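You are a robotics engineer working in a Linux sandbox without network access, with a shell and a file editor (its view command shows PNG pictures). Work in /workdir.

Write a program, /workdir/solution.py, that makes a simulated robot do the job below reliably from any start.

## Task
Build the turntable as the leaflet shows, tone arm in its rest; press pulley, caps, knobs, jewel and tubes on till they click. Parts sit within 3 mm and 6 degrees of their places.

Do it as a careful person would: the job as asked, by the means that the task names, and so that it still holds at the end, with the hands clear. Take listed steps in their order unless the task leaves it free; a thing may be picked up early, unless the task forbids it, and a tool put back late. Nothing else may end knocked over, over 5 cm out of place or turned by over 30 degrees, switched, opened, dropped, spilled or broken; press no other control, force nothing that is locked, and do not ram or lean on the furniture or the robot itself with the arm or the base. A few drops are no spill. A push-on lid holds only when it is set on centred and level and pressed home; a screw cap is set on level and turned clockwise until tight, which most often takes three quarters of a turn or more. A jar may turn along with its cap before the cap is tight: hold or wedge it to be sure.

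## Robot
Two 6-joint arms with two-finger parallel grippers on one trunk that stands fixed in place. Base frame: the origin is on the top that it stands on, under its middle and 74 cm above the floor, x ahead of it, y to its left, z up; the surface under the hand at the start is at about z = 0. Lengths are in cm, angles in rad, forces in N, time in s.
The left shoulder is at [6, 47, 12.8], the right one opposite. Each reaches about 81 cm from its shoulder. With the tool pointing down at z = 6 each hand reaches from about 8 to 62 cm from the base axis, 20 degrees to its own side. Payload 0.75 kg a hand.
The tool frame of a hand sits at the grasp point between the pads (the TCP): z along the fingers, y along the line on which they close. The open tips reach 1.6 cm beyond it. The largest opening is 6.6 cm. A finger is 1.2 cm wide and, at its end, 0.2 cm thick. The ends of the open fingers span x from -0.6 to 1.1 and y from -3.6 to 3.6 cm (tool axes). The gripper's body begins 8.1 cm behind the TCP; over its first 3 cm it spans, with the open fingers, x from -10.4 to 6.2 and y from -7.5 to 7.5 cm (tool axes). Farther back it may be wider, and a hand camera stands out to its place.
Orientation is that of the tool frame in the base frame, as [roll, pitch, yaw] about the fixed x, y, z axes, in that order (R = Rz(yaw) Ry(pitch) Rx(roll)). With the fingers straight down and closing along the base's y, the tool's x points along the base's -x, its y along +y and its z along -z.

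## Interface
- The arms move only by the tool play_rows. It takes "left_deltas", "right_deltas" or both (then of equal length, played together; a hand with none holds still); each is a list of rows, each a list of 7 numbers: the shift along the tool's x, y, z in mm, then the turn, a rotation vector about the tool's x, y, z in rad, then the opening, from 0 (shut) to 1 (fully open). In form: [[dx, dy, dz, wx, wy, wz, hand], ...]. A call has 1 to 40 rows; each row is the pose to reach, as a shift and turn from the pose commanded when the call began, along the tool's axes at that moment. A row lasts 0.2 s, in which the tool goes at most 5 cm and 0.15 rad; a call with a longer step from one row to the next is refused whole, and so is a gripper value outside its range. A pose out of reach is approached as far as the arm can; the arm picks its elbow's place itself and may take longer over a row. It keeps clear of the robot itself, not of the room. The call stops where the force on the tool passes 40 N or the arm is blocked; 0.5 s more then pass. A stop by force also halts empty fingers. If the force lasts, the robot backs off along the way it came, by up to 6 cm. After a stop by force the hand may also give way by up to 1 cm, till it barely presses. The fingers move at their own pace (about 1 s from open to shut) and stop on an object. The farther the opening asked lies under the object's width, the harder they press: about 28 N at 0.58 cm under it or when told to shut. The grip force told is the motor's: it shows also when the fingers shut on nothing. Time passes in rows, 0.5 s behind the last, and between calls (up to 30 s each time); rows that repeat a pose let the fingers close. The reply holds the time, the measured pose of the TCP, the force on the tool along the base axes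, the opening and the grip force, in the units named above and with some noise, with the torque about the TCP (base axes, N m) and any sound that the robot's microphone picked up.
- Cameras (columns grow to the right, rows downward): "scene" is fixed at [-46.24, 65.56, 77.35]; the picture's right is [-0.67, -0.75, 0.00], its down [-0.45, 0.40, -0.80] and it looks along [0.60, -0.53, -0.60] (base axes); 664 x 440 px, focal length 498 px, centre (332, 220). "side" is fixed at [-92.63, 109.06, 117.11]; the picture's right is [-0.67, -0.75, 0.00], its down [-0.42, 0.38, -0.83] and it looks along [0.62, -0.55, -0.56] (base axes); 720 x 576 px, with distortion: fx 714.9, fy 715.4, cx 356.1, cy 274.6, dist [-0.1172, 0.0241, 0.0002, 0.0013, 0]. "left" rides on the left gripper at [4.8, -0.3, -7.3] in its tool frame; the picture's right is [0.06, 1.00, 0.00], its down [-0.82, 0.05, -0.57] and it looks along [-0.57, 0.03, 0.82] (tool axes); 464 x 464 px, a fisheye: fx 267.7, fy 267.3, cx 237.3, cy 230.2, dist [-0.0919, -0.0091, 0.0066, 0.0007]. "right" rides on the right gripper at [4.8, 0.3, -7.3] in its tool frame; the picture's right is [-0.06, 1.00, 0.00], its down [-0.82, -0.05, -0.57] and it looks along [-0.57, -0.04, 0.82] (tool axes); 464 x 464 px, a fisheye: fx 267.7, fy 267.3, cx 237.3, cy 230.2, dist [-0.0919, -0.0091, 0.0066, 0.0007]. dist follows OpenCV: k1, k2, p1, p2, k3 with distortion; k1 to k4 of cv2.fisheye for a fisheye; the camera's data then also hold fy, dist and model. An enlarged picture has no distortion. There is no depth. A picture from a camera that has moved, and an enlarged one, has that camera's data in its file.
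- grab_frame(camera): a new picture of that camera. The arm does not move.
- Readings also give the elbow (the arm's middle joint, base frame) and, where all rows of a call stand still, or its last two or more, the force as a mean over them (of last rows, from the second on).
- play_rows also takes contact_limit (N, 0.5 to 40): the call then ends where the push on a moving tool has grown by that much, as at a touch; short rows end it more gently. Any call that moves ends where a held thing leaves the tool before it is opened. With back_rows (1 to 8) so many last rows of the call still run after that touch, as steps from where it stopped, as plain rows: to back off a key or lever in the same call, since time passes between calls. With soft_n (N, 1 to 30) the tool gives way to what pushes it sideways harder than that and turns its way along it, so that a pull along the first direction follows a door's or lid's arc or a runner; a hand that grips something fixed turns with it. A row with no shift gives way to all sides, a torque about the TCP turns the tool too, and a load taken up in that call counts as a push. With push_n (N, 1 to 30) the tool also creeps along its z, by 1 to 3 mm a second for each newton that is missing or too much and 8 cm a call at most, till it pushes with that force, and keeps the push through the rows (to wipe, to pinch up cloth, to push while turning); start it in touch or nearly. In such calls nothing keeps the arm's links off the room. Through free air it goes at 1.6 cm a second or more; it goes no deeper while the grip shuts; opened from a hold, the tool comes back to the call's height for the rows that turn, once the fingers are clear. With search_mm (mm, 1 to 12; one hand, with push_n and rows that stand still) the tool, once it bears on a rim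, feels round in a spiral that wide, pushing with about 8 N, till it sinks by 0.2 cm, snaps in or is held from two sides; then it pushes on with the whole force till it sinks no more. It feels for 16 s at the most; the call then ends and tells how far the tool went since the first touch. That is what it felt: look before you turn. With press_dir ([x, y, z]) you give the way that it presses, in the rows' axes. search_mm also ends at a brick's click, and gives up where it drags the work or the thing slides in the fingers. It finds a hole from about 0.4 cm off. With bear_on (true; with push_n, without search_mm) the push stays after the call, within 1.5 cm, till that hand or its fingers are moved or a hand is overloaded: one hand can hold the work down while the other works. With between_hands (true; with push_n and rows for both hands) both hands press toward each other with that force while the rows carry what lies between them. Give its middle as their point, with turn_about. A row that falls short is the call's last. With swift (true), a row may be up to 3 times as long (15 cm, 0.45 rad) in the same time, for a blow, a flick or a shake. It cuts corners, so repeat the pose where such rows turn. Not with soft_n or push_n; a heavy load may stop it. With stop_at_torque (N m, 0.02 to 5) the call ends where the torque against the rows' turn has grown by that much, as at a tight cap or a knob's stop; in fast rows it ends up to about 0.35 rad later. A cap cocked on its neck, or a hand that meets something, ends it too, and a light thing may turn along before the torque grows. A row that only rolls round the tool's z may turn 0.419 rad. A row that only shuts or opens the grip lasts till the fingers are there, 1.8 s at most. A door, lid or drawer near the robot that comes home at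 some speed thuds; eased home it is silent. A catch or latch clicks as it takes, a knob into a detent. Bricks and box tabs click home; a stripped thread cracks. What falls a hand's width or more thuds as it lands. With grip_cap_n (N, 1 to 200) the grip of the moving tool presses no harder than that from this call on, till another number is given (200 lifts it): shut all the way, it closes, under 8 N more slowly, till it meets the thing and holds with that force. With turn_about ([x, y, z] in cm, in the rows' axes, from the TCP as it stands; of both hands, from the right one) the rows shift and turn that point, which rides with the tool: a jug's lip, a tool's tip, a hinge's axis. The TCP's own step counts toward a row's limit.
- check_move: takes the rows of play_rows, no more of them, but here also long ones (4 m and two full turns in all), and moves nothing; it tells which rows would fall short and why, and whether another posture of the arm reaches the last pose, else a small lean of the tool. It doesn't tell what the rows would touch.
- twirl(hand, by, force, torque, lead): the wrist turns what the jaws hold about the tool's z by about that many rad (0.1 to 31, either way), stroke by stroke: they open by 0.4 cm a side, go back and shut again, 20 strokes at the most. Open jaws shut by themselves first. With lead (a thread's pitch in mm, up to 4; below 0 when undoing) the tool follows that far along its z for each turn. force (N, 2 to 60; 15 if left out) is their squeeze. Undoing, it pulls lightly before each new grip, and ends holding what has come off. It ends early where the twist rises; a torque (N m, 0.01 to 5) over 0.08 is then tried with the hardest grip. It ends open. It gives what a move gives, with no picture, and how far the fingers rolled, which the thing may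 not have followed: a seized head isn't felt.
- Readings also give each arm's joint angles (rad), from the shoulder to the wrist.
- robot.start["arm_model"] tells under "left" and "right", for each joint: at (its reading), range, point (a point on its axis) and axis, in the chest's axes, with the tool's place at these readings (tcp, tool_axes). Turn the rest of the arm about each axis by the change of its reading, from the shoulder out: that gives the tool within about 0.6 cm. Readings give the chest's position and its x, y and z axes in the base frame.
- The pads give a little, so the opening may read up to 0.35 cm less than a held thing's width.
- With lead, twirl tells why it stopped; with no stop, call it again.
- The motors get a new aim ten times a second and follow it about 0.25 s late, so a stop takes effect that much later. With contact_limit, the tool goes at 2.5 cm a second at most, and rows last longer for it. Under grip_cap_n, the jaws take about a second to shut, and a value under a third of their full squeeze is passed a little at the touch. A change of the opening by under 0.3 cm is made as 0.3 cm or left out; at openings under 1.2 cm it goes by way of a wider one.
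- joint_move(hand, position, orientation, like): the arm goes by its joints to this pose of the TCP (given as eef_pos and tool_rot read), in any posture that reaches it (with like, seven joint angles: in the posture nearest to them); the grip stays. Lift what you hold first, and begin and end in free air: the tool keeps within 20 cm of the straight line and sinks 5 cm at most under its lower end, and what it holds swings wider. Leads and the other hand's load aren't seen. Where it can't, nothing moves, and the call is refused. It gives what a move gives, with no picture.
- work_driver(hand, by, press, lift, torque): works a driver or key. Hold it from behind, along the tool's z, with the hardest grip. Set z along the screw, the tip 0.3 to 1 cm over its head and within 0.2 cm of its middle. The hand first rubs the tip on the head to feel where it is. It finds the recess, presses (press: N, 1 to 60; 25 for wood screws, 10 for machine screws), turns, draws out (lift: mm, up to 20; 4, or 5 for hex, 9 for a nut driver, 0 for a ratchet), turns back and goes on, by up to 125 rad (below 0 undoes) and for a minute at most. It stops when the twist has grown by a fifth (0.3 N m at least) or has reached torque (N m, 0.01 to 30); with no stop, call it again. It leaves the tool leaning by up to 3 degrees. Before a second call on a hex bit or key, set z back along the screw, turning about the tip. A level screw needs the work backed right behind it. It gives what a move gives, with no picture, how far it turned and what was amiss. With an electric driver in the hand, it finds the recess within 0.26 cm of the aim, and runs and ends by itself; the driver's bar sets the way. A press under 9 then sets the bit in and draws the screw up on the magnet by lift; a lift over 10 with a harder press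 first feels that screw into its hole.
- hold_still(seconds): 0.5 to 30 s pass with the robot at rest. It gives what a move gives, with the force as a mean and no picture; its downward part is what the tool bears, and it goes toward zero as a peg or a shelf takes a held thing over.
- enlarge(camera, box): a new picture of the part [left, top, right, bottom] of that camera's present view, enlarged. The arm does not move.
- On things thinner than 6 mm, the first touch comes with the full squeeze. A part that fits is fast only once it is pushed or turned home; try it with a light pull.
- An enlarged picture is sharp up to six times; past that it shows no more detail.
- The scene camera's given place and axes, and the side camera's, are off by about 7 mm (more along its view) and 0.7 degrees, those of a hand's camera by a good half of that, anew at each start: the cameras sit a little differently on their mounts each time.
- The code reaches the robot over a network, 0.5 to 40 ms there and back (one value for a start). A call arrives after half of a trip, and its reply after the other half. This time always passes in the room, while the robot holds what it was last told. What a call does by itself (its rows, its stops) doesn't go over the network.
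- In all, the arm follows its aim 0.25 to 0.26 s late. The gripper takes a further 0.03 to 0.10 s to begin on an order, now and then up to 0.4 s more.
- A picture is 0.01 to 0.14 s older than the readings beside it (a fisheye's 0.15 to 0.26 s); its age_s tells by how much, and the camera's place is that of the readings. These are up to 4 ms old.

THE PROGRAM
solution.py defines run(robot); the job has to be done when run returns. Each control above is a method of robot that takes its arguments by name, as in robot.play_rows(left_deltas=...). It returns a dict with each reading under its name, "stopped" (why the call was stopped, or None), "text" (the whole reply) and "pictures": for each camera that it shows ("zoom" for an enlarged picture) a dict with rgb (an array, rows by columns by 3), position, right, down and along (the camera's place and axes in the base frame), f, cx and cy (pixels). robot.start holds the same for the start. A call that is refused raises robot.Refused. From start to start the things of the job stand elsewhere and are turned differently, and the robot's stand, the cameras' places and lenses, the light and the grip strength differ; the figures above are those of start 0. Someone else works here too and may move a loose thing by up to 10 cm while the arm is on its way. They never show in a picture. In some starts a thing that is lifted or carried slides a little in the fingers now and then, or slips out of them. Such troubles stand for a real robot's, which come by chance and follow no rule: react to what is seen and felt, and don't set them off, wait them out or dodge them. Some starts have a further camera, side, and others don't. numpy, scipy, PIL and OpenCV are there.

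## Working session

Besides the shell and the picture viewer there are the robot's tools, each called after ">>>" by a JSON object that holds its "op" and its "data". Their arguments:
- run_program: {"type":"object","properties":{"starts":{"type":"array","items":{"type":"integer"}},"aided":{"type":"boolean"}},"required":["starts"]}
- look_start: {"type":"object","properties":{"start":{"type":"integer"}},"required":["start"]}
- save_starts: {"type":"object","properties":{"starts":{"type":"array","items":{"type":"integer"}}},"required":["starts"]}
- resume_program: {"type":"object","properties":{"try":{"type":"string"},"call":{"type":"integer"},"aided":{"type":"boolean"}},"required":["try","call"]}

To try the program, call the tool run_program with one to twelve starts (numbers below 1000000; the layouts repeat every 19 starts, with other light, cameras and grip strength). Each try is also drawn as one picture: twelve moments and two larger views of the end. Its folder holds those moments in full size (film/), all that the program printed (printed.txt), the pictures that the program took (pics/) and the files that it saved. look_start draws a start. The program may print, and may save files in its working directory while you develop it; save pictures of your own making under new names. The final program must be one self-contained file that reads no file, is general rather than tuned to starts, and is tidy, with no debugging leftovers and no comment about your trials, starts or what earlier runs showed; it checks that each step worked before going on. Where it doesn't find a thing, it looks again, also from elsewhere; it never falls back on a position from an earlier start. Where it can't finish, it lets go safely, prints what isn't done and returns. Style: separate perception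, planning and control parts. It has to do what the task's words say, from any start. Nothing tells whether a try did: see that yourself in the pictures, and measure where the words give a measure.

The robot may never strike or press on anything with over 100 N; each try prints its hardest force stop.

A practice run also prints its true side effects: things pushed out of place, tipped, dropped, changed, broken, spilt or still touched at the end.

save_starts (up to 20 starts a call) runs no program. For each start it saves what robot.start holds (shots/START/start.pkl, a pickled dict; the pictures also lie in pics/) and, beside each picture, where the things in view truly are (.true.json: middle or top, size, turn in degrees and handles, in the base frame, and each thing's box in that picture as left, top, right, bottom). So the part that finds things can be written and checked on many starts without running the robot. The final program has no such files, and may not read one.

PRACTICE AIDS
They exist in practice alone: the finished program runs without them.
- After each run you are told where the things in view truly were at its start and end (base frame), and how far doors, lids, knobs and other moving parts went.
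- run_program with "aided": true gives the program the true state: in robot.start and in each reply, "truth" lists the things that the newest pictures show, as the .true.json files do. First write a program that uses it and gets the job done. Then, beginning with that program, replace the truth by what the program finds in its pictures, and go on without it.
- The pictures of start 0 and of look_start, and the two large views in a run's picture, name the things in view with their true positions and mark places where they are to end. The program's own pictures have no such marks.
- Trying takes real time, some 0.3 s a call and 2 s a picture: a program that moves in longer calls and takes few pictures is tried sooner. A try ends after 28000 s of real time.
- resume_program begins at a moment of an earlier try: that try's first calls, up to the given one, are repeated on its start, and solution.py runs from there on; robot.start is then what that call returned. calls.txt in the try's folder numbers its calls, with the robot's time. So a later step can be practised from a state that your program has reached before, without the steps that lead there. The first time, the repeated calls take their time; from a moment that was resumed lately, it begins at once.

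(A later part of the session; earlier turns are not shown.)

```bash
cd /workdir && cat src/22_room.py src/30_picture.py src/35_calibration.py
```

```text
# =============================================================================
# The room: what else stands on the table, and where everything is
# =============================================================================

MAST = [Lathe([(5.0, 0.0), (5.0, 4.8), (3.8, 4.8), (3.8, 9.5)]), rod((0, 0, 8), (-19, 0, 60), 2.6)]
LEAFLET_STAND = Block([(x, y, z) for y in (-21.2, 21.2) for x, z in ((0, 0), (0, 0.5), (14.9, 26.3), (19.5, 0))])
UNSEEN_STAND = Block([(x, y, z) for y in (-45.0, 45.0) for x, z in ((45, 0), (60, 26.3), (65, 0))])
TABLE_AREA = ((-4.0, 76.0), (-86.0, 86.0))     # the table lies within this
SAFE_AREA = ((-4.0, 66.0), (-56.0, 56.0))      # and no wall stands within this


def arm_base(side):
    x, y, _ = SHOULDER[side]
    return [post(x, y, [(7.5, 0.0), (7.5, 7.5), (5.5, 7.5), (5.5, 15.5)]), box((x - 20, x), (y - 7, y + 7), (0, 6))]


BASE_PLATES = [post(x, y, [(10.9, -1.0), (10.9, 0.6)]) for x, y, _ in SHOULDER.values()]


def arm_links(side, q):
    shoulder, elbow, wrist = joint_frames(side, q)[1][1:4]
    knee = shoulder + 30.0 * rot_z(q[0]) @ rot_y(q[1])[:, 2]
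    return [rod(shoulder, knee, 3.8), rod(knee - 0.5 * (elbow - knee), elbow, 3.8), rod(elbow, wrist, 3.8)]


def whole_arm(side, q):
    return arm_links(side, q) + moved(fingers(FULL_OPENING) + HAND_BODY, tool_pose(side, q))


@dataclass(eq=False)
class Part:
    kind: Kind
    pose: np.ndarray
    stays_in_reach: bool = False

    @property
    def solids(self):
        return moved(self.kind.solids, self.pose)

    @property
    def centre(self):
        return apply(self.pose, self.kind.centre)

    @property
    def level(self):
        """The height of what it rests on."""
        lowest = apply(self.pose, self.kind.points)[:, 2].min()
        return next((level for level in (0.0, DECK_HEIGHT) if abs(lowest - level) < 0.6), lowest)


class World:
    """What is known of the table and the things on it."""

    def __init__(self):
        self.plinth = None
        self.stand = UNSEEN_STAND
        self.table = SAFE_AREA
        self.loose = []      # parts that lie about
        self.filled = []     # seats that have their part

    def furniture(self):
        return [self.stand, *MAST, *arm_base("left"), *arm_base("right")]

    def turntable(self):
        """The plinth with the parts fitted so far, in the plinth's frame."""
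        return PLINTH + [solid for seat in self.filled for solid in seat.solids]

    def things(self, without=None):
        """The turntable and the loose parts, in the base frame."""
        solids = [] if self.plinth is None else moved(self.turntable(), self.plinth)
        return solids + [solid for part in self.loose if part is not without for solid in part.solids]

    def missing(self):
        """The kinds of the parts that are neither fitted nor known to lie somewhere, one entry a part."""
        kinds = [seat.kind for seat in STEPS if seat not in self.filled]
        for part in self.loose:
            if part.kind in kinds:
                kinds.remove(part.kind)
        return kinds

    def when_due(self, kind, tidied):
        """This world as it will be when the last part of a kind is due, and that part's seat.
        Unless `tidied`, the parts that are fitted by then also still lie about."""
        later = copy.copy(self)
        seat = [seat for seat in STEPS if seat.kind is kind][-1]
        later.filled = STEPS[:STEPS.index(seat)]
        later.loose = [part for part in self.loose if not tidied or KINDS.index(part.kind) >= KINDS.index(kind)]
        return later, seat

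    def take_note(self, part):
        """Enters a sighted part. Returns whether that told anything new."""
        for known in self.loose:
            if known.kind is part.kind and np.linalg.norm(known.centre - part.centre) < 1.8:
                known.pose = part.pose
                return False
        if part.kind not in self.missing():
            return False
        self.loose.append(part)
        return True


# =============================================================================
# Perception: pictures, and fitting known shapes to their edges
# =============================================================================

PIXEL_ORIGIN = -0.5
FISHEYE_RADIUS = 250.0
EDGE_NOISE, EDGE_HALF = 1.5, 5.0     # slopes of colour that count as no edge, and as half a clear one


def values_at(image, pixels):
    """An image's values at an array of pixels with two leading dimensions."""
    return cv2.remap(image, np.asarray(pixels, np.float32), None, cv2.INTER_LINEAR, borderMode=cv2.BORDER_REPLICATE)


class Picture:
    """One picture with its lens. Points are given in the camera's frame (right, down, along)."""

    def __init__(self, data):
        self.rgb = np.asarray(data["rgb"], np.float32)
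        self.size = np.array(self.rgb.shape[1::-1])
        self.focal = np.array([data["f"], data.get("fy", data["f"])])
        self.centre = np.array([data["cx"], data["cy"]]) + PIXEL_ORIGIN
        self.fisheye = np.array(data["dist"]) if data.get("model") == "fisheye" else None
        self.smooth = cv2.GaussianBlur(self.rgb, (0, 0), 0.9)
        self.evened = self.smooth * np.float32(np.clip(140 / (np.percentile(self.rgb, 75) + 1), 0.8, 2.2))
        self._edge_maps = {}

    def project(self, points):
        if self.fisheye is None:
            return points[..., :2] / np.maximum(points[..., 2:], 1e-3) * self.focal + self.centre
        radial = np.linalg.norm(points[..., :2], axis=-1, keepdims=True) + 1e-12
        return points[..., :2] / radial * self.bend(np.arctan2(radial, points[..., 2:])) * self.focal + self.centre

    def bend(self, angle):
        k, a = self.fisheye, angle * angle
        return angle * (1 + a * (k[0] + a * (k[1] + a * (k[2] + a * k[3]))))

    def rays(self, pixels):
        """Unit directions through the given pixels."""
        flat = (np.asarray(pixels, float) - self.centre) / self.focal
        if self.fisheye is None:
            return unit(np.concatenate([flat, np.ones_like(flat[..., :1])], -1))
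        table = np.linspace(0, 1.6, 400)
        angle = np.interp(np.linalg.norm(flat, axis=-1, keepdims=True), self.bend(table), table)
        return np.concatenate([unit(flat) * np.sin(angle), np.cos(angle)], -1)

    def grid(self, stride=1):
        """Unit directions through every `stride`-th pixel."""
        u, v = (np.arange(0, size, stride) + (stride - 1) / 2 for size in self.size)
        return self.rays(np.stack(np.meshgrid(u, v), -1))

    def shows(self, points, margin=3.0):
        pixels = self.project(points)
        inside = np.all((pixels > margin) & (pixels < self.size - 1 - margin), -1) & (points[..., 2] > 0.5)
        if self.fisheye is not None:
            inside &= np.linalg.norm(pixels - self.centre, axis=-1) < FISHEYE_RADIUS - margin
        return inside

    def scale(self, point):
        """Pixels per cm at a point."""
        return self.focal[0] / (np.linalg.norm(point) if self.fisheye is not None else max(point[2], 1.0))

    def trace(self, points, tangents):
        """Pixels of edge points, and the edges' normals in the picture."""
        pixels = self.project(points)
        along = unit(self.project(points + 1e-3 * tangents) - pixels)
        return pixels, np.stack([-along[..., 1], along[..., 0]], -1)

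    def find_edges(self, pixels, normals, reach):
        """For each point, the offset along its normal of the likeliest edge, and that edge's clarity (0 to 1)."""
        steps = np.arange(-reach - 1.5, reach + 1.51, 0.5)
        across = pixels[:, None] + steps[:, None] * normals[:, None]
        aside = np.stack([normals[:, 1], -normals[:, 0]], 1)[:, None] * 1.5
        left, middle, right = (values_at(self.evened, across + side * aside) for side in (-1, 0, 1))
        profile = (left + middle + right) / 3
        slope = np.linalg.norm(profile[:, 2:] - profile[:, :-2], axis=2)
        askew = np.linalg.norm(right - left, axis=2)[:, 2:-2] / 3
        before, here, after = slope[:, :-2], slope[:, 1:-1], slope[:, 2:]
        strength = np.maximum(here - 1.5 * askew - EDGE_NOISE, 0) * ((here >= before) & (here > after))
        clarity = strength / (strength + EDGE_HALF)
        best = np.argmax(clarity * np.exp(-0.8 * (steps[2:-2] / reach) ** 2), axis=1)
        before, here, after, clarity = (a[np.arange(len(best)), best] for a in (before, here, after, clarity))
        fine = 0.25 * (before - after) / np.minimum(before - 2 * here + after, -1e-6)
        return steps[2:-2][best] + np.clip(fine, -0.25, 0.25), clarity

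    def edge_maps(self, slack):
        """For each of eight edge directions, how clearly such an edge lies within `slack` pixels of each pixel."""
        if slack not in self._edge_maps:
            gx, gy = (cv2.Sobel(self.evened, cv2.CV_32F, *order, scale=1 / 8) for order in ((1, 0), (0, 1)))
            xx, xy, yy = (gx * gx).sum(2), (gx * gy).sum(2), (gy * gy).sum(2)
            maps = []
            for angle in np.arange(8) * math.pi / 8:
                c, s = math.cos(angle), math.sin(angle)
                across, along = (np.sqrt(np.maximum(a * a * xx + 2 * a * b * xy + b * b * yy, 0))
                                 for a, b in ((c, s), (-s, c)))
                strength = np.maximum(across - 1.5 * along - EDGE_NOISE, 0)
                clarity = cv2.dilate(strength / (strength + EDGE_HALF), np.ones((2 * slack + 1,) * 2))
                maps.append(cv2.GaussianBlur(clarity, (0, 0), 0.5 + 0.5 * slack))
            self._edge_maps[slack] = maps
        return self._edge_maps[slack]


def showing(picture, T, points, screens):
    """Which points of a thing that stands at T are in the picture and not behind the screens.

    `screens` lists (solids, pose) of other things that may stand in the way.
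    """
    keep = picture.shows(apply(T, points))
    for others, at in screens:
        keep[keep] = ~hidden_by(others, inverse(at)[:3, 3], apply(inverse(at) @ T, points[keep]))
    return keep


def edges_in(picture, solids, T, screens=(), pitch=4.0, most=900):
    """The edge points and tangents of `solids` (in their own frame) that show when they stand at T."""
    nearest = min((apply(T, solid.centre) for solid in solids), key=np.linalg.norm)
    points, tangents = visible_edges(solids, inverse(T)[:3, 3], max(pitch / picture.scale(nearest), 0.02))
    keep = np.flatnonzero(showing(picture, T, points, screens))
    keep = keep[np.unique(np.linspace(0, len(keep) - 1, min(most, len(keep))).astype(int))]
    return points[keep], tangents[keep]


def sweep(picture, solids, T, reach, screens=(), slack=1, marks=()):
    """Slide the outline of `solids` over the picture by up to `reach` pixels. Returns the best score and pose.

    `marks` pairs further points of the solids with maps that tell how well each pixel suits them.
    """
    points, tangents = edges_in(picture, solids, T, screens, most=300)
    if len(points) < 10:
        return 0.0, T
    pixels, normals = picture.trace(apply(T, points), tangents @ T[:3, :3].T)
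    bins = np.round(np.arctan2(normals[:, 1], normals[:, 0]) * 8 / math.pi).astype(int) % 8
    maps, reach = picture.edge_maps(slack), int(reach)
    scores = summed_windows([maps[k] for k in bins], pixels, reach)
    if marks:
        spots, suits = zip(*marks)
        scores = (scores + summed_windows(suits, picture.project(apply(T, spots)), reach)) / 2
    v, u = np.unravel_index(np.argmax(scores), scores.shape)
    middle = pixels.mean(0)
    turn = turn_between(*picture.rays([middle, middle + [u - reach, v - reach]]))
    return float(scores[v, u]), pose(rotation=turn) @ T


def summed_windows(maps, pixels, reach):
    """The mean of the square windows about each pixel in its map."""
    total, side = np.zeros((2 * reach + 1,) * 2, np.float32), 2 * reach + 1
    for image, (u, v) in zip(maps, np.round(pixels).astype(int) - reach):
        window = image[max(v, 0):max(v + side, 0), max(u, 0):max(u + side, 0)]
        total[max(-v, 0):, max(-u, 0):][:window.shape[0], :window.shape[1]] += window
    return total / len(pixels)


@dataclass
class Fit:
    pose: np.ndarray          # of the thing, in the camera's frame
    information: np.ndarray   # what the edges alone tell about nudges of that pose
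    support: float            # how clearly the expected edges were found, 0 to 1
    count: int                # edge points that were looked for


def fit_edges(pictures, solids, start, prior, screens=(), reaches=(8, 5, 3, 2, 2), expected=None):
    """Move `solids` from pose `start` till their edges lie on those of the pictures (all from one viewpoint).

    `prior` is the information matrix that holds the pose near `expected`.
    """
    T, expected = start, start if expected is None else expected
    information, support, count = np.zeros((6, 6)), 0.0, 0
    for reach in reaches:
        found = []
        for picture in pictures:
            points, tangents = edges_in(picture, solids, T, screens)
            if len(points) > 5:
                pixels, normals = picture.trace(apply(T, points), tangents @ T[:3, :3].T)
                offsets, clarity = picture.find_edges(pixels, normals, reach)
                found.append((picture, points, normals, (pixels * normals).sum(1) + offsets, clarity))
        if not found:
            return Fit(T, np.zeros((6, 6)), 0.0, 0)

        def misses(at):
            return np.concatenate([(p.project(apply(at, points)) * normals).sum(1) - levels
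                                   for p, points, normals, levels, _ in found])

        clarity = np.concatenate([entry[4] for entry in found])
        miss = misses(T)
        slopes = np.stack([(misses(nudged(T, step)) - miss) / 1e-4 for step in 1e-4 * np.eye(6)], 1)
        pull, step = difference(expected, T), np.zeros(6)
        for width in (0.6 * reach, 0.4 * reach, 0.3 * reach, 0.25 * reach):
            weights = clarity ** 2 / (1 + ((miss + slopes @ step) / width) ** 2) ** 2 / (0.75 * reach) ** 2
            information = slopes.T @ (weights[:, None] * slopes)
            step = np.linalg.solve(information + prior, prior @ pull - slopes.T @ (weights * miss))
        T = nudged(T, step)
        support, count = float(np.mean(clarity * np.exp(-((miss + slopes @ step) / 1.2) ** 2))), len(miss)
    return Fit(T, information, support, count)


# =============================================================================
# Perception: calibrating the joints' zeros and the hand cameras on the plinth
# =============================================================================

def firmness(shift, turn):
    """The information matrix of a pose known within `shift` cm and `turn` degrees (one value or three each)."""
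    return np.diag(np.concatenate([np.broadcast_to(shift, 3), np.radians(np.broadcast_to(turn, 3))]) ** -2.0)


def in_axes(rotation, information):
    """An information matrix re-expressed in the frame where its own axes are the columns of `rotation`."""
    turn = np.kron(np.eye(2), rotation)
    return turn @ information @ turn.T


def camera_pose(data):
    axes = np.stack([data["right"], data["down"], data["along"]], 1)
    return pose(data["position"], Rotation.from_matrix(axes).as_matrix())


def read_pose(reply, side):
    return pose(reply[f"{side}_eef_pos"], Rotation.from_euler("xyz", reply[f"{side}_tool_rot"]).as_matrix())


class ArmModel:
    """What turns an arm's readings into true poses: the joints' zero errors and the camera's place on the hand."""

    def __init__(self, side, nominal_camera):
        self.side = side
        self.nominal_camera = nominal_camera
        self.set(np.zeros(12))

    def set(self, errors):
        self.errors = errors
        self.camera = nudged(self.nominal_camera, errors[6:])

    def true_joints(self, read):
        return read + self.errors[:6]

    def read_joints(self, true):
        return true - self.errors[:6]

    def camera_at(self, read):
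        return tool_pose(self.side, self.true_joints(read)) @ self.camera


class Calibration:
    """Fits both arms' errors, and the plinth's place, to sightings of the plinth and of the fingertips."""

    SPREAD = np.concatenate([np.radians([1.2, 0.7, 0.8, 2.5, 1.3, 3.5]), [0.35] * 3, np.radians([0.35] * 3)])

    def __init__(self, models):
        self.models = models
        self.plinth_sightings, self.finger_sightings = [], []

    @staticmethod
    def whitener(fit, play, pivot):
        """Scales a fit's miss to standard deviations, given `play` (cm, degrees) of the pose about `pivot`."""
        lever = np.eye(6)
        lever[:3, 3:] = np.cross(fit.pose[:3, 3] - pivot, np.eye(3))
        spread = 6 * np.linalg.inv(fit.information + firmness(20, 40)) + lever @ np.linalg.inv(firmness(*play)) @ lever.T
        return np.linalg.cholesky(np.linalg.inv(spread)).T

    def add_plinth(self, side, read, fit):
        tool = inverse(self.models[side].camera)[:3, 3]
        self.plinth_sightings.append((side, read, fit.pose, self.whitener(fit, (0.07, 0.15), tool)))

    def add_fingers(self, side, fit):
        self.finger_sightings.append((side, fit.pose, self.whitener(fit, (0.03, 0.1), fit.pose[:3, 3])))

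    def solve(self, plinth):
        """Updates the arms' models and returns the plinth's pose."""
        def unpack(x):
            for side, errors in zip(SIDES, x[4:].reshape(2, 12)):
                self.models[side].set(errors * self.SPREAD)
            return pose((x[0], x[1], DECK_HEIGHT + 0.1 * x[3]), rot_z(x[2]))

        def misses(x):
            at = unpack(x)
            seen = [scale @ difference(sighted, inverse(self.models[side].camera_at(read)) @ at)
                    for side, read, sighted, scale in self.plinth_sightings]
            held = [scale @ difference(sighted, inverse(self.models[side].camera))
                    for side, sighted, scale in self.finger_sightings]
            return np.concatenate([x[3:], *seen, *held])

        start = np.concatenate([plinth[:2, 3], [yaw_of(plinth), 0.0],
                                *[self.models[side].errors / self.SPREAD for side in SIDES]])
        return unpack(least_squares(misses, start, loss="soft_l1", f_scale=2.5, max_nfev=12).x)
```

```bash
cd /workdir && cat src/38_view.py src/39_parts.py
```

```text
# =============================================================================
# Perception: what a hand camera sees of the table
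# =============================================================================

TABLE_SPREAD = np.array([0.1, 0.1, 0.7], np.float32)     # how far the table's hue strays from place to place


def hue(rgb):
    """Red and blue against green, and the brightness, all on a log scale."""
    level = np.log(rgb + 6.0)
    return np.stack([level[..., 0] - level[..., 1], level[..., 2] - level[..., 1], level.mean(-1)], -1)


def disc(radius):
    return cv2.getStructuringElement(cv2.MORPH_ELLIPSE, (2 * int(radius) + 1,) * 2)


def widened(mask, radius):
    return cv2.dilate(mask.astype(np.uint8), disc(radius)) > 0


def plane_hits(eye, rays, height=0.0):
    """Where rays meet a level plane; those that do not are cut off far away."""
    return eye + rays * ((height - eye[2]) / np.minimum(rays[..., 2:], -0.02))


def inside(points, area, margin=0.0):
    (x0, x1), (y0, y1) = area
    x, y = points[..., 0], points[..., 1]
    return (x > x0 + margin) & (x < x1 - margin) & (y > y0 + margin) & (y < y1 - margin)


class View:
    """The full picture of a hand's camera, with the arm's readings at that time."""

    def __init__(self, model, read, opening, picture):
        self.model, self.read, self.opening, self.picture = model, read, opening, picture

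    @property
    def side(self):
        return self.model.side

    @property
    def camera(self):
        return self.model.camera_at(self.read)

    @property
    def hand(self):
        """The hand, as a screen in the camera's way."""
        return fingers(round(self.opening, 2)) + HAND_BODY[:1], inverse(self.model.camera)

    def screens(self, solids):
        """The hand and some solids of the base frame, as screens."""
        return [self.hand, (solids, inverse(self.camera))]

    def table_hits(self, stride=1, height=0.0):
        """The points of the table behind a grid of pixels."""
        camera = self.camera
        return plane_hits(camera[:3, 3], self.picture.grid(stride) @ camera[:3, :3].T, height)

    def covered(self, solids, margin):
        """The pixels where any of the solids (in the base frame) show, widened by `margin` pixels."""
        hits = self.table_hits(2)
        mask = hidden_by(solids, self.camera[:3, 3], hits.reshape(-1, 3)).reshape(hits.shape[:2])
        return widened(cv2.resize(mask.astype(np.uint8) * 255, tuple(self.picture.size)) > 127, margin)

    def clear(self):
        """The pixels that look past the hand."""
        solids, at = self.hand
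        return self.picture.shows(10 * self.picture.grid(), 0.0) & ~self.covered(moved(solids, self.camera @ at), 7)

    def table_hue(self):
        """For each pixel, the hue that the bare table has thereabouts."""
        hues = hue(self.picture.smooth)
        bare = self.clear & inside(self.table_hits(), TABLE_AREA, 4.0)
        green = hues[bare & (hues[..., 0] < 0.05) & (hues[..., 1] < -0.08)]
        usual = np.median(green, 0) if len(green) else np.array([-0.15, -0.3, 4.6], np.float32)
        for width in (2.0, 1.0, 0.8):
            near = green[np.linalg.norm((green - usual) / TABLE_SPREAD, axis=1) < width]
            usual = near.mean(0) if len(near) else usual
        local = usual
        for _ in range(2):
            weight = ~widened(~bare | (np.linalg.norm((hues - local) / TABLE_SPREAD, axis=2) > 1), 2)
            weight = np.dstack([weight] * 3).astype(np.float32)
            total, share = (cv2.GaussianBlur(image, (0, 0), 14) for image in (hues * weight, weight))
            local = (total + 0.01 * usual) / (share + 0.01)
        return local

    def hues(self, picture):
        """The hues of the full picture, or of an enlarged part of it, against that of the table."""
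        return hue(picture.smooth) - values_at(self.table_hue, self.picture.project(picture.grid()))

    def odd(self):
        """The pixels that do not look like the bare table."""
        return np.linalg.norm(self.hues(self.picture) / TABLE_SPREAD, axis=2) > 1

    def sample(self, image, points, camera=None):
        """An image of the full picture's size at a grid of points in the base frame; 0 where it shows none."""
        local = apply(inverse(self.camera if camera is None else camera), points)
        pixels = np.where(self.picture.shows(local)[..., None], self.picture.project(local), -10.0)
        return cv2.remap(image.astype(np.float32), pixels.astype(np.float32), None, cv2.INTER_LINEAR)


def level_grid(area, cell, height=0.0):
    """Points of a level plane, in rows along x and columns along y."""
    x, y = (np.arange(low, high, cell) for low, high in area)
    return np.stack(np.broadcast_arrays(x[:, None], y[None, :], height), -1)


def best_placing(votes, grid, pattern, yaws):
    """The score and pose at which `pattern(x, y)` gathers most votes on a level grid."""
    cell = grid[1, 0, 0] - grid[0, 0, 0]
    x, y = np.meshgrid(*[np.arange(-26.0, 26.01, cell)] * 2, indexing="ij")
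    placings = []
    for yaw in yaws:
        c, s = math.cos(yaw), math.sin(yaw)
        scores = cv2.filter2D(votes, -1, pattern(x * c + y * s, y * c - x * s), borderType=cv2.BORDER_CONSTANT)
        best = np.unravel_index(np.argmax(scores), scores.shape)
        placings.append((scores[best] * cell ** 2, pose(grid[best], rot_z(yaw))))
    return max(placings, key=lambda placing: placing[0])


def sight_fingers(view, pictures):
    """Where the fingertips show: the tool's pose in the camera's frame."""
    solids, expected = fingers(round(view.opening, 2))[:2], inverse(view.model.camera)
    start = sweep(pictures[0], solids, expected, 0.9 * pictures[0].scale(expected[:3, 3]), slack=3)[1]
    start = pose(start[:3, 3], expected[:3, :3])
    return fit_edges(pictures, solids, start, firmness(0.35, 0.35), reaches=(12, 8, 5, 3, 2, 2), expected=expected)


def on_table(plinth):
    """A sighted pose of the plinth, set level on the table."""
    return pose((*plinth[:2, 3], DECK_HEIGHT), rot_z(yaw_of(plinth)))


def sight_plinth(view, solids, plinth, doubt, screens=()):
    """Fit the plinth near the pose `plinth`, which may be off by `doubt` cm."""
    picture, screens = view.picture, [view.hand, *screens]
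    expected = inverse(view.camera) @ plinth
    pixels = doubt * picture.scale(expected[:3, 3])
    starts = [expected @ pose(rotation=rot_z(turn)) for turn in np.radians([0, -3, 3, -6, 6]) if abs(turn) < 0.04 * doubt]
    swept = sorted((sweep(picture, solids, start, pixels, screens, slack=3) for start in starts), key=lambda s: -s[0])
    fits = [fit_edges([picture], solids, start, firmness(doubt, 1.5 * doubt), screens, (10, 8, 6, 4, 3, 2, 2))
            for _, start in swept[:2]]
    return max(fits, key=lambda fit: fit.support)


def sight_seat(view, solids, plinth, seat, screens):
    """Fit the plinth from close by, where it is already known within a few millimetres. Returns its pose and the fit."""
    local = pose((*seat.place, 0.0))
    solids, back = moved(solids, inverse(local)), inverse(view.camera)
    expected = back @ plinth @ local
    prior = in_axes(back[:3, :3], firmness((0.7, 0.7, 0.15), (0.3, 0.3, 1.5)))
    start = sweep(view.picture, solids, expected, 1.2 * view.picture.scale(expected[:3, 3]), screens, slack=3)[1]
    fits = [fit_edges([view.picture], solids, at, prior, screens, (10, 7, 5, 3, 2, 2), expected) for at in (start, expected)]
    fit = max(fits, key=lambda fit: fit.support)
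    return view.camera @ fit.pose @ inverse(local), fit


def discover_plinth(view, solids):
    """Look for the plinth's wooden deck anywhere on the table. Returns the best fit."""
    def deck(x, y):
        out = np.maximum(np.abs(x) - 17, np.abs(y) - 11)
        return (out < 0) - 0.5 * ((out > 0) & (out < 4))

    grid = level_grid(((-6.0, 66.0), (-50.0, 50.0)), 0.5, DECK_HEIGHT)
    wood = np.where(view.hues(view.picture)[..., 0] > 0.45, 1.0, -1.0 * ~view.odd)
    at = best_placing(view.sample(wood * view.clear, grid), grid, deck, np.radians(np.arange(0, 180, 4)))[1]
    return max((sight_plinth(view, solids, at @ pose(rotation=rot_z(turn)), 3.0) for turn in (0, math.pi)),
               key=lambda fit: fit.support)


def map_table(world, views):
    """Sets how far the table reaches and where the leaflet stands, from where these views show bare table."""
    def stand_foot(x, y):
        beside = np.maximum(-x, np.abs(y) - 21)
        return (x < 6) * ((beside < 0) - 1.0 * ((beside > 0) & (beside < 3)))

    grid = level_grid(TABLE_AREA, 0.5)
    bare, odd = np.zeros(grid.shape[:2], bool), np.zeros(grid.shape[:2], bool)
    for view in views:
        steep = unit(view.camera[:3, 3] - grid)[..., 2] > 0.45
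        open_to_view = view.clear & ~view.covered(world.things(), 4)
        bare |= steep & (view.sample(open_to_view & ~view.odd, grid) > 0.9)
        odd |= steep & (view.sample(open_to_view & view.odd, grid) > 0.9)
    bare = cv2.morphologyEx(bare.astype(np.uint8), cv2.MORPH_OPEN, disc(3)) > 0
    world.table = tuple((min(low, seen.min(initial=0.0)), max(high, seen.max(initial=0.0)))
                        for (low, high), seen in zip(SAFE_AREA, grid[bare].T))
    votes = np.where(bare, -1.0, odd) * inside(grid, ((38.0, world.table[0][1] - 2), world.table[1]))
    score, at = best_placing(votes.astype(np.float32), grid, stand_foot, np.radians(np.arange(-12, 12.1, 1.0)))
    if score > 280:
        world.stand = LEAFLET_STAND.moved(at)


# =============================================================================
# Perception: telling the parts apart
# =============================================================================

UPRIGHT, LYING, UPSIDE_DOWN = np.eye(3), rot_y(math.pi / 2), rot_y(math.pi)


def resting(kind, rotation, place):
    """The pose of a part so turned that rests on the level of `place`, with its middle above that point."""
    offset = rotation @ kind.centre
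    return pose(place - [offset[0], offset[1], (kind.points @ rotation[2]).min()], rotation)


def settled(kind, T):
    """A sighted pose, levelled to the nearest way in which the part can rest."""
    axis = T[:3, 2]
    if abs(axis[2]) > 0.7:
        rotation = turn_between(axis, UP * np.sign(axis[2])) @ T[:3, :3]
    else:
        rotation = rot_z(math.atan2(axis[1], axis[0])) @ LYING
        if kind.turns:
            rotation = rotation @ rot_z(math.pi / 2 * round(yaw_of(rotation.T @ T[:3, :3]) / (math.pi / 2)))
    return pose(apply(T, kind.centre) - rotation @ kind.centre, rotation)


def postures(kind, tumbled):
    """The ways a part may lie: as it comes in the kit, or also as it may after a fall."""
    def headings(count, span):
        return [rot_z(span * k / count) for k in range(count)]

    count = 12 * round(kind.extent / 1.7) if kind.turns else 1
    standing = headings(count, 2 * math.pi / max(kind.turns, 1))
    lying = [turn @ LYING for turn in headings(24, 2 * math.pi)]
    if tumbled:
        return standing + lying + [turn @ UPSIDE_DOWN for turn in standing]
    return lying if kind is TUBE else standing


@dataclass
class Sighting:
    part: Part
    edges: float       # how well the outline, the colours and the bare ground about it bear it out, each 0 to 1
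    colours: float
    ground: float

    @property
    def score(self):
        return self.edges ** 0.5 * self.colours ** 0.3 * self.ground ** 0.2


class Closeup:
    """An enlarged part of a view, in which parts are looked for. `others` are solids that may hide them."""

    def __init__(self, view, picture, others):
        self.view, self.picture, self.screens = view, picture, view.screens(others)
        self.camera = view.camera
        self.hues = view.hues(picture)
        self._suits = {}

    def suits(self, paint):
        """How well each pixel suits a paint, 0 to 1."""
        if paint not in self._suits:
            middle, spread = PAINTS[paint]
            away = (((self.hues - np.float32(middle)) / np.float32(spread)) ** 2).sum(2)
            self._suits[paint] = 1 / (1 + (away / 6) ** 2)
        return self._suits[paint]

    def marks(self, kind, T):
        """The part's painted points that show when it is at T in the camera's frame, with their paints."""
        shown = ~hidden_by(kind.solids, inverse(T)[:3, 3], kind.painted)
        shown &= showing(self.picture, T, kind.painted, self.screens)
        return [(kind.painted[i], kind.paints[i]) for i in np.flatnonzero(shown)]

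    def lay(self, kind, rotation, through, level):
        """The pose of a part resting on `level` whose middle shows in line with the point `through`."""
        eye = self.camera[:3, 3]
        height = apply(resting(kind, rotation, UP * level), kind.centre)[2]
        place = plane_hits(eye, unit(through - eye), height)
        return resting(kind, rotation, np.array([place[0], place[1], level]))

    def try_out(self, kind, rotation, through, level, reach):
        """Slides one posture over the picture within `reach` cm. Returns the score and where it suits best."""
        T = inverse(self.camera) @ self.lay(kind, rotation, through, level)
        marks = [(point, self.suits(paint)) for point, paint in self.marks(kind, T)]
        score, T = sweep(self.picture, kind.solids, T, reach * self.picture.scale(T[:3, 3]), self.screens, 3, marks)
        return score, Part(kind, self.lay(kind, rotation, apply(self.camera @ T, kind.centre), level))

    def refine(self, part):
        """Fits a resting part closely and judges the fit."""
        kind, back = part.kind, inverse(self.camera)
        prior = in_axes(back[:3, :3], firmness((0.6, 0.6, 0.15), (0.7, 0.7, 8.0)))
        fit = fit_edges([self.picture], kind.solids, back @ part.pose, prior, self.screens, (12, 8, 5, 3, 2))
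        whole = len(edges_in(self.picture, kind.solids, fit.pose)[0])
        in_picture = self.picture.shows(apply(fit.pose, kind.points)).mean() * fit.count / max(whole, 1)
        marks = self.marks(kind, fit.pose)
        colours = np.mean([self.value(self.suits(paint), apply(fit.pose, point)) for point, paint in marks] or [0.0])
        return Sighting(Part(kind, settled(kind, self.camera @ fit.pose)), fit.support * min(1.0, in_picture / 0.6),
                        float(colours), self.ground_about(kind, fit.pose))

    def value(self, image, point):
        u, v = np.round(self.picture.project(point)).astype(int)
        return image[v, u]

    def ground_about(self, kind, T):
        """The share of bare ground in a ring round the part's outline."""
        outline = np.zeros(self.hues.shape[:2], np.uint8)
        for solid in kind.solids:
            corners = self.picture.project(apply(T, solid.surface(0.4)))
            cv2.fillConvexPoly(outline, cv2.convexHull(corners.clip(-2000, 2000).astype(np.int32)), 1)
        away = cv2.distanceTransform(1 - outline, cv2.DIST_L2, 3) / self.picture.scale(T[:3, 3])
        ring = np.argwhere((away > 0.2) & (away < 0.45))[::7]
        points = self.picture.rays(ring[:, ::-1]) * (np.linalg.norm(T[:3, 3]) + 3.0)
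        v, u = ring[showing(self.picture, np.eye(4), points, self.screens)].T
        return float(np.maximum(self.suits("table"), self.suits("wood"))[v, u].mean()) if len(v) else 0.0

    def recognise(self, kinds, through, reach, levels=(0.0,), tumbled=False):
        """The sightings of parts of these kinds about the point `through`, the likeliest first."""
        tries = [self.try_out(kind, rotation, through, level, reach)
                 for kind in kinds for level in levels for rotation in postures(kind, tumbled)]
        chosen = []
        for _, part in sorted(tries, key=lambda entry: -entry[0]):
            if len(chosen) < 7 and sum(other.kind is part.kind for other in chosen) < (5 if len(kinds) == 1 else 3):
                chosen.append(part)
        return sorted(map(self.refine, chosen), key=lambda sighting: -sighting.score)


@dataclass
class Spot:
    """Something in a view that is not bare table and not a known thing."""
    point: np.ndarray
    radius: float
    whole: bool        # it lies free of the picture's rim and of the known things


def unexplained_spots(view, world, others):
    """`others` are the solids that are known to stand about."""
    hits = view.table_hits(height=1.0)
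    eye = view.camera[:3, 3]
    searched = view.clear & inside(hits, world.table, 2.5) & ~view.covered(others, 4)
    searched &= unit(eye - hits)[..., 2] > 0.55
    odd = cv2.morphologyEx((view.odd & searched).astype(np.uint8), cv2.MORPH_OPEN, disc(1))
    count, labels = cv2.connectedComponents(cv2.morphologyEx(odd, cv2.MORPH_CLOSE, disc(3)))
    rim, spots = widened(~searched, 2), []
    for label in range(1, count):
        patch = labels == label
        rays = unit(hits[patch] - eye)
        middle = plane_hits(eye, unit(rays.mean(0)), 1.0)
        distance = np.linalg.norm(middle - eye)
        radius = np.linalg.norm(rays - unit(middle - eye), axis=1).max() * distance
        inner = cv2.distanceTransform((patch & ~rim).astype(np.uint8), cv2.DIST_L2, 3) * distance / view.picture.focal[0]
        if inner.max() > 0.45 and radius < 13:
            spots.append(Spot(middle, radius, not (patch & rim).any()))
    return spots


def sight_held(view, load):
    """Fits a held part, which may have slid down or swung in the fingers. Returns its pose in the tool, and the fit."""
    to_camera = inverse(view.model.camera)
    prior = in_axes(to_camera[:3, :3], firmness((0.2, 0.08, 0.12), (1.0, 2.5, 1.0)))
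    down = view.model.camera[:3, :3] @ view.camera[2, :3] * -1.0
    best = None
    for slide, swing in itertools.product((0.0, 0.35, 0.7), (0.0, 0.2, -0.2)):
        start = pose(PINCH + slide * down, rot_y(swing)) @ pose(-PINCH) @ load.pose
        fit = fit_edges([view.picture], load.kind.solids, to_camera @ start, prior, [view.hand], (8, 6, 4, 3, 2, 2))
        if best is None or fit.support > best.support + 0.06:
            best = fit
    return view.model.camera @ best.pose, best


def sight_fitted(view, world, seat):
    """Fits a part that should be home. Returns its step from there, in the base frame, and the fit."""
    back = inverse(view.camera)
    others = world.turntable()
    plinth = sight_seat(view, others, world.plinth, seat, [view.hand])[0]
    prior = in_axes(back[:3, :3], firmness((0.03, 0.03, 0.5), (2.0, 2.0, 3.0)))
    fit = fit_edges([view.picture], seat.kind.solids, back @ plinth @ seat.pose, prior,
                    view.screens(moved(others, plinth)), (12, 8, 6, 4, 3, 2))
    return difference(view.camera @ fit.pose, plinth @ seat.pose), fit
```

```bash
cd /workdir && cat src/50_routes.py src/55_moves.py
```

```text
# =============================================================================
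# Planning: clearance, routes and viewpoints
# =============================================================================

CRUISE_GAP = 2.0      # kept from everything between two places
LONGEST_REACH = 59.6  # from the shoulder to the wrist


class Hull:
    """What moves with the tool, in its frame: the fingers, the hand's body and any load."""

    BODY_POINTS = np.concatenate([solid.surface(1.5) for solid in HAND_BODY])

    def __init__(self, opening, load=()):
        self.near = fingers(round(opening, 1)) + list(load)
        self.points = np.concatenate([self.BODY_POINTS] + [solid.surface(0.6) for solid in self.near])


def nearest(solids, points, most):
    """The least distance of the points from the solids, if that is less than `most`."""
    for solid in solids:
        close = points[((points - solid.centre) ** 2).sum(1) < (solid.extent + max(most, 0.0)) ** 2]
        if len(close):
            most = min(most, solid.distance(close).min())
    return most


class Obstacles:
    """All that one arm must keep clear of. Gaps are counted from the nearest that is safe for each kind of thing."""

    FOOTING = 0.3     # the fingertips may come this much nearer to what they reach down to

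    def __init__(self, side, world, without=None):
        things = world.things(without)
        self.side, self.table = side, world.table
        self.points = np.concatenate([np.zeros((0, 3))] + [solid.surface(0.3) for solid in things if solid.slim])
        self.broad = moved([solid for solid in things if not solid.slim] + BASE_PLATES, pose(-self.FOOTING * UP))
        self.furniture = world.furniture() + other_arm(side)

    def from_walls(self, points):
        (_, back), (right, left) = self.table
        return min(back - points[:, 0].max(), left - points[:, 1].max(), points[:, 1].min() - right)

    def gap(self, q, hull, most=CRUISE_GAP):
        """The clearance of the arm at these joint angles, up to `most`."""
        _, joints, T = joint_frames(self.side, q)
        hand = apply(T, hull.points)
        knee = SHOULDER[self.side] + 30.0 * rot_z(q[0]) @ rot_y(q[1])[:, 2]
        links = np.array([knee, *np.linspace(joints[2], joints[3], 6)])
        most = min(most, hand[:, 2].min() + self.FOOTING, self.from_walls(hand) - 1.0, self.from_walls(links) - 2.5)
        most = nearest(self.furniture, hand, most + 0.8) - 0.8
        most = nearest(self.furniture + self.broad, links, most + 4.0) - 4.0
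        most = nearest(self.broad, hand, most)
        points = apply(inverse(T), self.points[np.abs(self.points - T[:3, 3]).max(1) < 24])
        most = nearest(hull.near, points, most)
        return nearest(HAND_BODY, points, most + 0.5) - 0.5


def straight(side, start, end, step=1.0):
    """Joint angles along a straight move of the tool, without its start."""
    whole = difference(end, start)
    count = max(1, math.ceil(np.linalg.norm(whole[:3]) / step), math.ceil(np.linalg.norm(whole[3:]) / 0.05))
    return [joints_for(side, nudged(start, whole * k / count)) for k in range(1, count + 1)]


def raised(side, T, height, widest=math.inf):
    """T brought up to this height, and drawn in as far as the arm's length or `widest` asks."""
    T = shifted(T, UP * max(height - T[2, 3], 0.0))
    wrist = T[:3, 3] - WRIST_TO_TOOL * T[:3, 2] - SHOULDER[side]
    out = math.hypot(wrist[0], wrist[1])
    allowed = min(out, widest, math.sqrt(max(LONGEST_REACH ** 2 - wrist[2] ** 2, 1.0)))
    return shifted(T, wrist * [1, 1, 0] * (allowed / out - 1))


def route(obstacles, start, goal, hull):
    """Joint angles from `start` straight up, across at the least height that is clear, and straight down to `goal`."""
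    side = obstacles.side
    ends = tool_pose(side, start), tool_pose(side, goal)
    lowest, highest = sorted(T[2, 3] for T in ends)
    options = [(height, widest) for widest in (math.inf, 42.0, 30.0) for height in np.arange(lowest, 36.0, 2.0)]
    options.sort(key=lambda option: option[0] + max(60.0 - option[1], 0.0) / 3)
    best = (-math.inf, None)
    for height, widest in options:
        rises = [[q] + straight(side, T, raised(side, T, height)) for q, T in zip((start, goal), ends)]
        turns = [joints_for(side, raised(side, T, height, widest)) for T in ends]
        corners = [rises[0][-1], *turns, rises[1][-1]]
        across = [q for a, b in zip(corners, corners[1:]) for q in swing(side, a, b)]
        if not all(within_limits(q, 0.1) for q in turns):
            continue
        least = CRUISE_GAP
        for q in across[::-2] + [corners[0]]:
            least = obstacles.gap(q, hull, least)
            if least <= best[0]:
                break
        else:
            best = least, rises[0] + across + rises[1][::-1]
            if least > CRUISE_GAP - 1e-6:
                break
    return best[1] if best[0] > 0.2 else None


def swing(side, start, end):
    """Joint angles from `start` (left out) to `end`, all joints moving evenly."""
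    count = math.ceil(np.abs((end - start) * [40, 40, 30, 14, 14, 8]).max() + 1e-9)
    return list(np.linspace(start, end, count + 1)[1:])


def paced(side, path, speed=3.6):
    """The path in rows of at most `speed` cm that start and end gently."""
    poses = [tool_pose(side, q) for q in path]
    steps = [difference(b, a) for a, b in zip(poses, poses[1:])]
    along = np.cumsum([0.0] + [max(np.linalg.norm(step[:3]), 31 * np.linalg.norm(step[3:])) for step in steps])
    first, last, step = [0.0], [along[-1]], speed / 8
    while last[-1] - first[-1] > 2 * step:
        last.append(last[-1] - step)
        first.append(first[-1] + step)
        step = min(step * 1.8, speed)
    if last[-1] - first[-1] > step:
        first.append((first[-1] + last[-1]) / 2)
    return list(np.stack([np.interp(first[1:] + last[::-1], along, angles) for angles in np.transpose(path)], 1))


def parking(side):
    heading = -0.15 if side == "left" else 0.15
    return joints_for(side, hand_down(SHOULDER[side] * [1, 1, 0] + rot_z(heading) @ [25.0, 0.0, 27.0], heading))


def other_arm(side):
    """The solids of the other arm, which is parked while this one works."""
    other = SIDES[side == "left"]
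    return whole_arm(other, parking(other))


def viewpoints(obstacles, camera, target, distances, leans=(-0.25, 0.0, 0.2, 0.4, 0.6), rolls=(0, 90, -90, 160, -160)):
    """Joint angles at which the hand's camera has `target` in the clear part of its picture, with lean and roll."""
    side, hull = obstacles.side, Hull(FULL_OPENING)
    for distance, lean, roll in itertools.product(distances, leans, rolls):
        turn = hand_down(target, heading_to(side, target), lean)[:3, :3] @ rot_z(math.radians(roll))
        q = joints_for(side, pose(target - turn @ (camera[:3, 3] + distance * unit(np.array([-0.15, 0.0, 1.0]))), turn))
        if within_limits(q) and q[2] < 2.55 and obstacles.gap(q, hull) > CRUISE_GAP - 1e-6:
            yield q, lean, roll


class Coverage:
    """How badly each place on the table still needs to be looked at."""

    def __init__(self, world, about=None):
        self.world = world
        self.cells = level_grid(((2.0, 72.0), TABLE_AREA[1]), 2.0, 1.0)
        if about is None:
            self.need = np.where(inside(self.cells, ((0.0, 62.0), (-66.0, 72.0))), 1.0, 0.1)
        else:
            self.need = 0.003 + np.exp(-((self.cells - about)[..., :2] ** 2).sum(-1) / 300)
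        self.tried = []

    def open_need(self):
        flat = self.cells.reshape(-1, 3)
        taken = np.min([solid.distance(flat - 0.7 * UP) for solid in self.world.furniture() + BASE_PLATES
                        + self.world.things()], 0) < 0.0
        return self.need * ~taken.reshape(self.need.shape) * inside(self.cells, self.world.table, 3.0)

    def quality(self, view, q, solids):
        """How well each cell would show to the camera of `view` at these joint angles, 0 to 1."""
        camera = tool_pose(view.side, q) @ view.model.camera
        to_eye = camera[:3, 3] - self.cells
        worth = np.clip(4 * unit(to_eye)[..., 2] - 2.3, 0, 1) * np.clip((66 - np.linalg.norm(to_eye, axis=-1)) / 15, 0, 1)
        worth *= view.sample(~widened(~view.clear, 12), self.cells, camera) * view.picture.shows(
            apply(inverse(camera), self.cells), 14.0)
        worth[worth > 0] *= ~hidden_by(solids, camera[:3, 3], self.cells[worth > 0] - 0.9 * UP)
        return worth

    def best_view(self, views, obstacles, scenery):
        """The arm and joint angles for the next look. The arguments hold, by arm, any view of its camera,
        its obstacles and the solids that may stand in its camera's way."""
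        need = self.open_need()
        target = self.cells[np.unravel_index(np.argmax(cv2.GaussianBlur(need, (0, 0), 3)), need.shape)]
        options = []
        for side in SIDES:
            for q, _, _ in viewpoints(obstacles[side], views[side].model.camera, target, (40.0, 28.0)):
                seen_before = sum(side == other and np.abs(q - past).max() < 0.3 for other, past in self.tried)
                options.append(((need * self.quality(views[side], q, scenery[side])).sum() / 4 ** seen_before, side, q))
        self.need *= 1 - 0.3 * np.exp(-((self.cells - target) ** 2).sum(-1) / 100)
        return max(options, key=lambda option: option[0])[1:] if options else None

    def strike(self, view, solids, unknown):
        """Takes off what the view has shown, but for the places of the spots that are still unknown."""
        q = view.model.true_joints(view.read)
        self.tried.append((view.side, q))
        self.need *= 1 - 0.97 * self.quality(view, q, solids)
        for spot in unknown:
            close = np.linalg.norm(self.cells - spot.point, axis=-1) < 3.0
            self.need[close] = np.maximum(self.need[close], 3.0 / len(self.tried))


# =============================================================================
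# Planning: how to hold a part, and by which moves to bring it to its seat
# =============================================================================

CLEARANCE = 1.1     # by which the fingers are opened wider than a part
AMPLE = 0.5         # clearance about the hand that leaves no worry
SLIGHT_TILTS = (0, 12, -12, 20, -20, 30, -30)
STEEP_TILTS = tuple(sign * tilt for tilt in (35, 42, 50, 58, 75, 90, 105, 125, 135, 145, 165, 180) for sign in (1, -1))


@dataclass(frozen=True)
class Grip:
    """A way of holding a part: the arm, the way round the part, and the hand's tilt from its axis (degrees)."""
    side: str
    spin: int
    tilt: int

    def tool(self, kind):
        """The tool's pose in the part's frame."""
        tilt = math.radians(self.tilt)
        overhang = 0.3 * abs(math.cos(tilt)) + 0.5 * abs(math.sin(tilt))
        height = max(kind.hold + 0.3, min(kind.hold, 0.2) + overhang)
        if abs(self.tilt) > 110:
            height = min(height, kind.height - 0.2 - overhang)
        return hand_down(UP * height, math.radians(self.spin), tilt) @ pose(-PINCH)


@dataclass
class Stance:
    """The tool's pose for a grip on a part that rests somewhere, and how awkward that is."""
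    tool: np.ndarray
    gap: float
    cost: float
    confirmed: bool = False


class Station:
    """A pose in which a part rests, to be taken from or brought to. `rise` is the straight way above it."""

    def __init__(self, part, rise, obstacles):
        self.kind, self.pose, self.rise, self.obstacles = part.kind, part.pose, rise, obstacles
        self._stances = {}

    def stance(self, grip):
        """The best stance for this grip, or None."""
        if grip not in self._stances:
            self._stances[grip] = self.find_stances(grip)
        return next(iter(self._stances[grip]), None)

    def confirm(self, grip, in_reach):
        """Strikes off the best stances for a grip till the robot allows one. Returns whether the first stands."""
        stances, first = self._stances[grip], self.stance(grip)
        while stances and not stances[0].confirmed:
            stances[0].confirmed = in_reach(grip.side, stances[0].tool)
            if not stances[0].confirmed:
                stances.pop(0)
        return first.confirmed

    def find_stances(self, grip):
        kind, side, held = self.kind, grip.side, grip.tool(self.kind)
        options = []
        for turn in np.arange(kind.turns or 24) * 2 * math.pi / (kind.turns or 24):
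            tool = self.pose @ pose(rotation=rot_z(turn)) @ held
            if abs(tool[2, 1]) < 0.1 and tool[2, 2] < -0.5:
                q, above = joints_for(side, tool), joints_for(side, shifted(tool, UP * self.rise))
                if within_limits(q) and within_limits(above) and np.abs(q - above).max() < 1.0:
                    options.append((posture_cost(q) + 2 * math.acos(max(-1.0, min(1.0, -tool[2, 2]))) ** 2, tool))
        hull, obstacles, stances = Hull(opening_for(kind, grip)), self.obstacles[side], []
        for cost, tool in sorted(options, key=lambda option: option[0]):
            gap = 1.0
            for height in (0.0, 1.5, 3.5, 6.0, 9.0):
                if gap > 0.2:
                    gap = obstacles.gap(joints_for(side, raised(side, tool, tool[2, 3] + height)), hull, gap)
            if gap > 0.2:
                stances.append(Stance(tool, gap, cost + 1.5 * (1.0 - gap) ** 3))
            if len(stances) >= 6 and min(stance.cost for stance in stances) <= cost:
                break
        return sorted(stances, key=lambda stance: stance.cost)[:8]


def opening_for(kind, grip):
    return min(kind.widths[grip.spin] + CLEARANCE, FULL_OPENING)


def posture_cost(q):
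    """Small for joints that are well within their limits and a hand that is not rolled far."""
    margin = np.minimum(q - JOINT_LOW, JOINT_HIGH - q)
    return float((np.maximum(0.3 - margin, 0) ** 2).sum() * 3 + 0.02 * q[5] ** 2)


@dataclass
class Move:
    """One pick and place. `seat` is None if the part is only put down to be taken anew."""
    part: Part
    grip: Grip
    pick: np.ndarray      # the tool's poses
    place: np.ndarray
    seat: Seat
    cost: float           # of this move and those that must follow


Link = collections.namedtuple("Link", "cost grip start end")


class Planner:
    """Finds the cheapest chain of moves that brings a part to its seat, by way of free places if need be.

    `in_reach` tells whether the robot allows a tool pose; `failures` counts the vain attempts with each grip.
    """

    MOVE_COST = 1.0

    def __init__(self, world, part, in_reach, failures):
        self.world, self.part, self.kind = world, part, part.kind
        self.in_reach, self.failures = in_reach, failures
        self.obstacles = {side: Obstacles(side, world, part) for side in SIDES}
        self.start = Station(part, 1.5, self.obstacles)
        self.levels = (0.0, DECK_HEIGHT)
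        self.upright = part.pose[2, 2] > 0.7
        tilts = SLIGHT_TILTS + (() if self.upright else STEEP_TILTS)
        self.grips = [Grip(side, spin, tilt) for tilt in tilts for side in SIDES for spin in self.kind.widths]

    def room_to_take(self):
        """The best clearance with which the part can be taken, up to what is ample."""
        room = 0.0
        for grip in self.grips:
            if room < AMPLE and self.start.stance(grip) and self.start.confirm(grip, self.in_reach):
                room = max(room, min(self.start.stance(grip).gap, AMPLE))
        return room

    def move_aside(self, now, seat):
        """A move that can be made in the world `now`, and leaves the part where it can be taken in this one."""
        self.start = Station(self.part, 1.5, {side: Obstacles(side, now, self.part) for side in SIDES})
        self.levels = (0.0,)
        return self.first_move(seat, direct=False)

    def first_move(self, seat, direct=True):
        goal = Station(Part(self.kind, self.world.plinth @ seat.pose), seat.mouth - seat.height + 1.0, self.obstacles)
        while chain := self.cheapest_chain(self.start, goal, direct):
            if all(station.confirm(link.grip, self.in_reach) for link in chain for station in (link.start, link.end)):
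                _, grip, start, end = chain[0]
                return Move(self.part, grip, start.stance(grip).tool, end.stance(grip).tool,
                            seat if end is goal else None, sum(link.cost for link in chain))
        return None

    def cheapest_chain(self, start, goal, direct):
        best, least, visited = None, 30.0, set()
        queue = [(0.0, start, [])]
        while queue:
            queue.sort(key=lambda entry: entry[0])
            spent, here, chain = queue.pop(0)
            if (direct or chain) and (last := self.link(here, goal, least - spent)):
                best, least = chain + [last], spent + last.cost
            if least - spent > 2 * self.MOVE_COST + (0.0 if self.upright else 2.0):
                for stop in self.free_stations:
                    if stop not in visited and (step := self.link(here, stop, least - spent - self.MOVE_COST)):
                        visited.add(stop)
                        queue.append((spent + step.cost, stop, chain + [step]))
        return best

    def link(self, start, end, limit):
        """The cheapest single move between two stations that costs less than `limit`, or None."""
        best = None
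        for grip in self.grips:
            cost = self.MOVE_COST + 0.3 * self.failures[grip]
            leaning = sum(2 * math.radians(grip.tilt if at.pose[2, 2] > 0 else 180 - abs(grip.tilt)) ** 2
                          for at in (start, end) if abs(at.pose[2, 2]) > 0.7)
            if cost + leaning < limit and start.stance(grip) and end.stance(grip):
                cost += start.stance(grip).cost + end.stance(grip).cost
                if cost < limit:
                    limit, best = cost, Link(cost, grip, start, end)
        return best

    def free_stations(self):
        """Free places for the part, in each useful posture."""
        headings = [rot_z(k * math.pi / 3) for k in range(6)]
        rotations = headings if self.kind.turns else [UPRIGHT]
        if not self.upright:
            rotations = rotations + [heading @ LYING for heading in headings]
        return [Station(Part(self.kind, at), 1.5, self.obstacles)
                for at in free_poses(self.world, self.part, rotations, self.levels)]


def free_poses(world, part, rotations, levels):
    """For each rotation a few roomy poses of the part: handy for the one arm, for the other, or for both."""
    solids = world.things(part)[1:] + world.furniture() + BASE_PLATES
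    grids = np.array([level_grid(((4.0, 60.0), (-56.0, 56.0)), 1.0, level) for level in levels])
    beyond_deck = (np.abs(apply(inverse(world.plinth), grids)[..., :2]) - [17.0, 11.0]).max(-1)
    room = np.where(grids[..., 2] > 1.0, 0.5 - beyond_deck, beyond_deck - 0.5)
    for solid, height in itertools.product(solids, (-0.1, 0.5, 2.0, 4.0)):
        room = np.minimum(room, solid.distance(grids + UP * height))
    away = np.array([np.linalg.norm((grids - SHOULDER[side])[..., :2], axis=-1) for side in SIDES])
    for rotation in rotations:
        footprint = np.zeros((25, 25), np.uint8)
        footprint[tuple(np.round((part.kind.points - part.kind.centre) @ rotation[:2].T).astype(int).T + 12)] = 1
        spare = np.array([cv2.erode(layer, footprint, borderValue=0.0) for layer in room])
        for awkward in (np.abs(away - 38).max(0), *np.abs(away - 38)):
            cost = np.where(spare > 1.8, 0.25 * np.maximum(awkward, 8) - np.minimum(spare, 6.0), np.inf)
            for _ in range(3):
                if np.isfinite(cost.min()):
                    place = grids[np.unravel_index(np.argmin(cost), cost.shape)]
                    cost[np.linalg.norm(grids - place, axis=-1) < 7] = np.inf
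                    yield resting(part.kind, rotation, place)


def next_move(world, seat, in_reach, failures):
    """The next move towards filling a seat, or None. Parts that would be hemmed in later are moved aside first."""
    for part in world.loose:
        if not part.stays_in_reach:
            room = Planner(world.when_due(part.kind, True)[0], part, in_reach, failures).room_to_take()
            part.stays_in_reach = room >= AMPLE or (room > 0 and room + 0.2 > Planner(
                world, part, in_reach, failures).room_to_take())
        if not part.stays_in_reach and part.kind is not seat.kind:
            later, its_seat = world.when_due(part.kind, False)
            if move := Planner(later, part, in_reach, failures).move_aside(world, its_seat):
                return move
    parts = [part for part in world.loose if part.kind is seat.kind]
    moves = [Planner(world, part, in_reach, failures).first_move(seat) for part in parts]
    return min(filter(None, moves), key=lambda move: (move.part.stays_in_reach, move.cost), default=None)


class Approach:
    """The straight way down of a held part to its seat, turned as little as can be from how the tool stands now."""

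    def __init__(self, seat, plinth, held, tool):
        at, now, turns = plinth @ seat.pose, (tool @ held)[:3, :3], seat.kind.turns
        options = [at[:3, :3] @ rot_z(2 * math.pi * k / turns) for k in range(turns)]
        options = options or [turn_between(now[:, 2], at[:3, 2]) @ now]
        self.home = pose(at[:3, 3], max(options, key=lambda rotation: np.trace(rotation @ now.T)))
        self.held = held

    def tool(self, height):
        """The tool's pose with the part so high above its home."""
        return self.home @ pose(UP * height) @ inverse(self.held)

    def foot(self, tool):
        return (tool @ self.held)[:3, 3]

    def height(self, tool):
        return (self.foot(tool) - self.home[:3, 3]) @ self.home[:3, 2]
```

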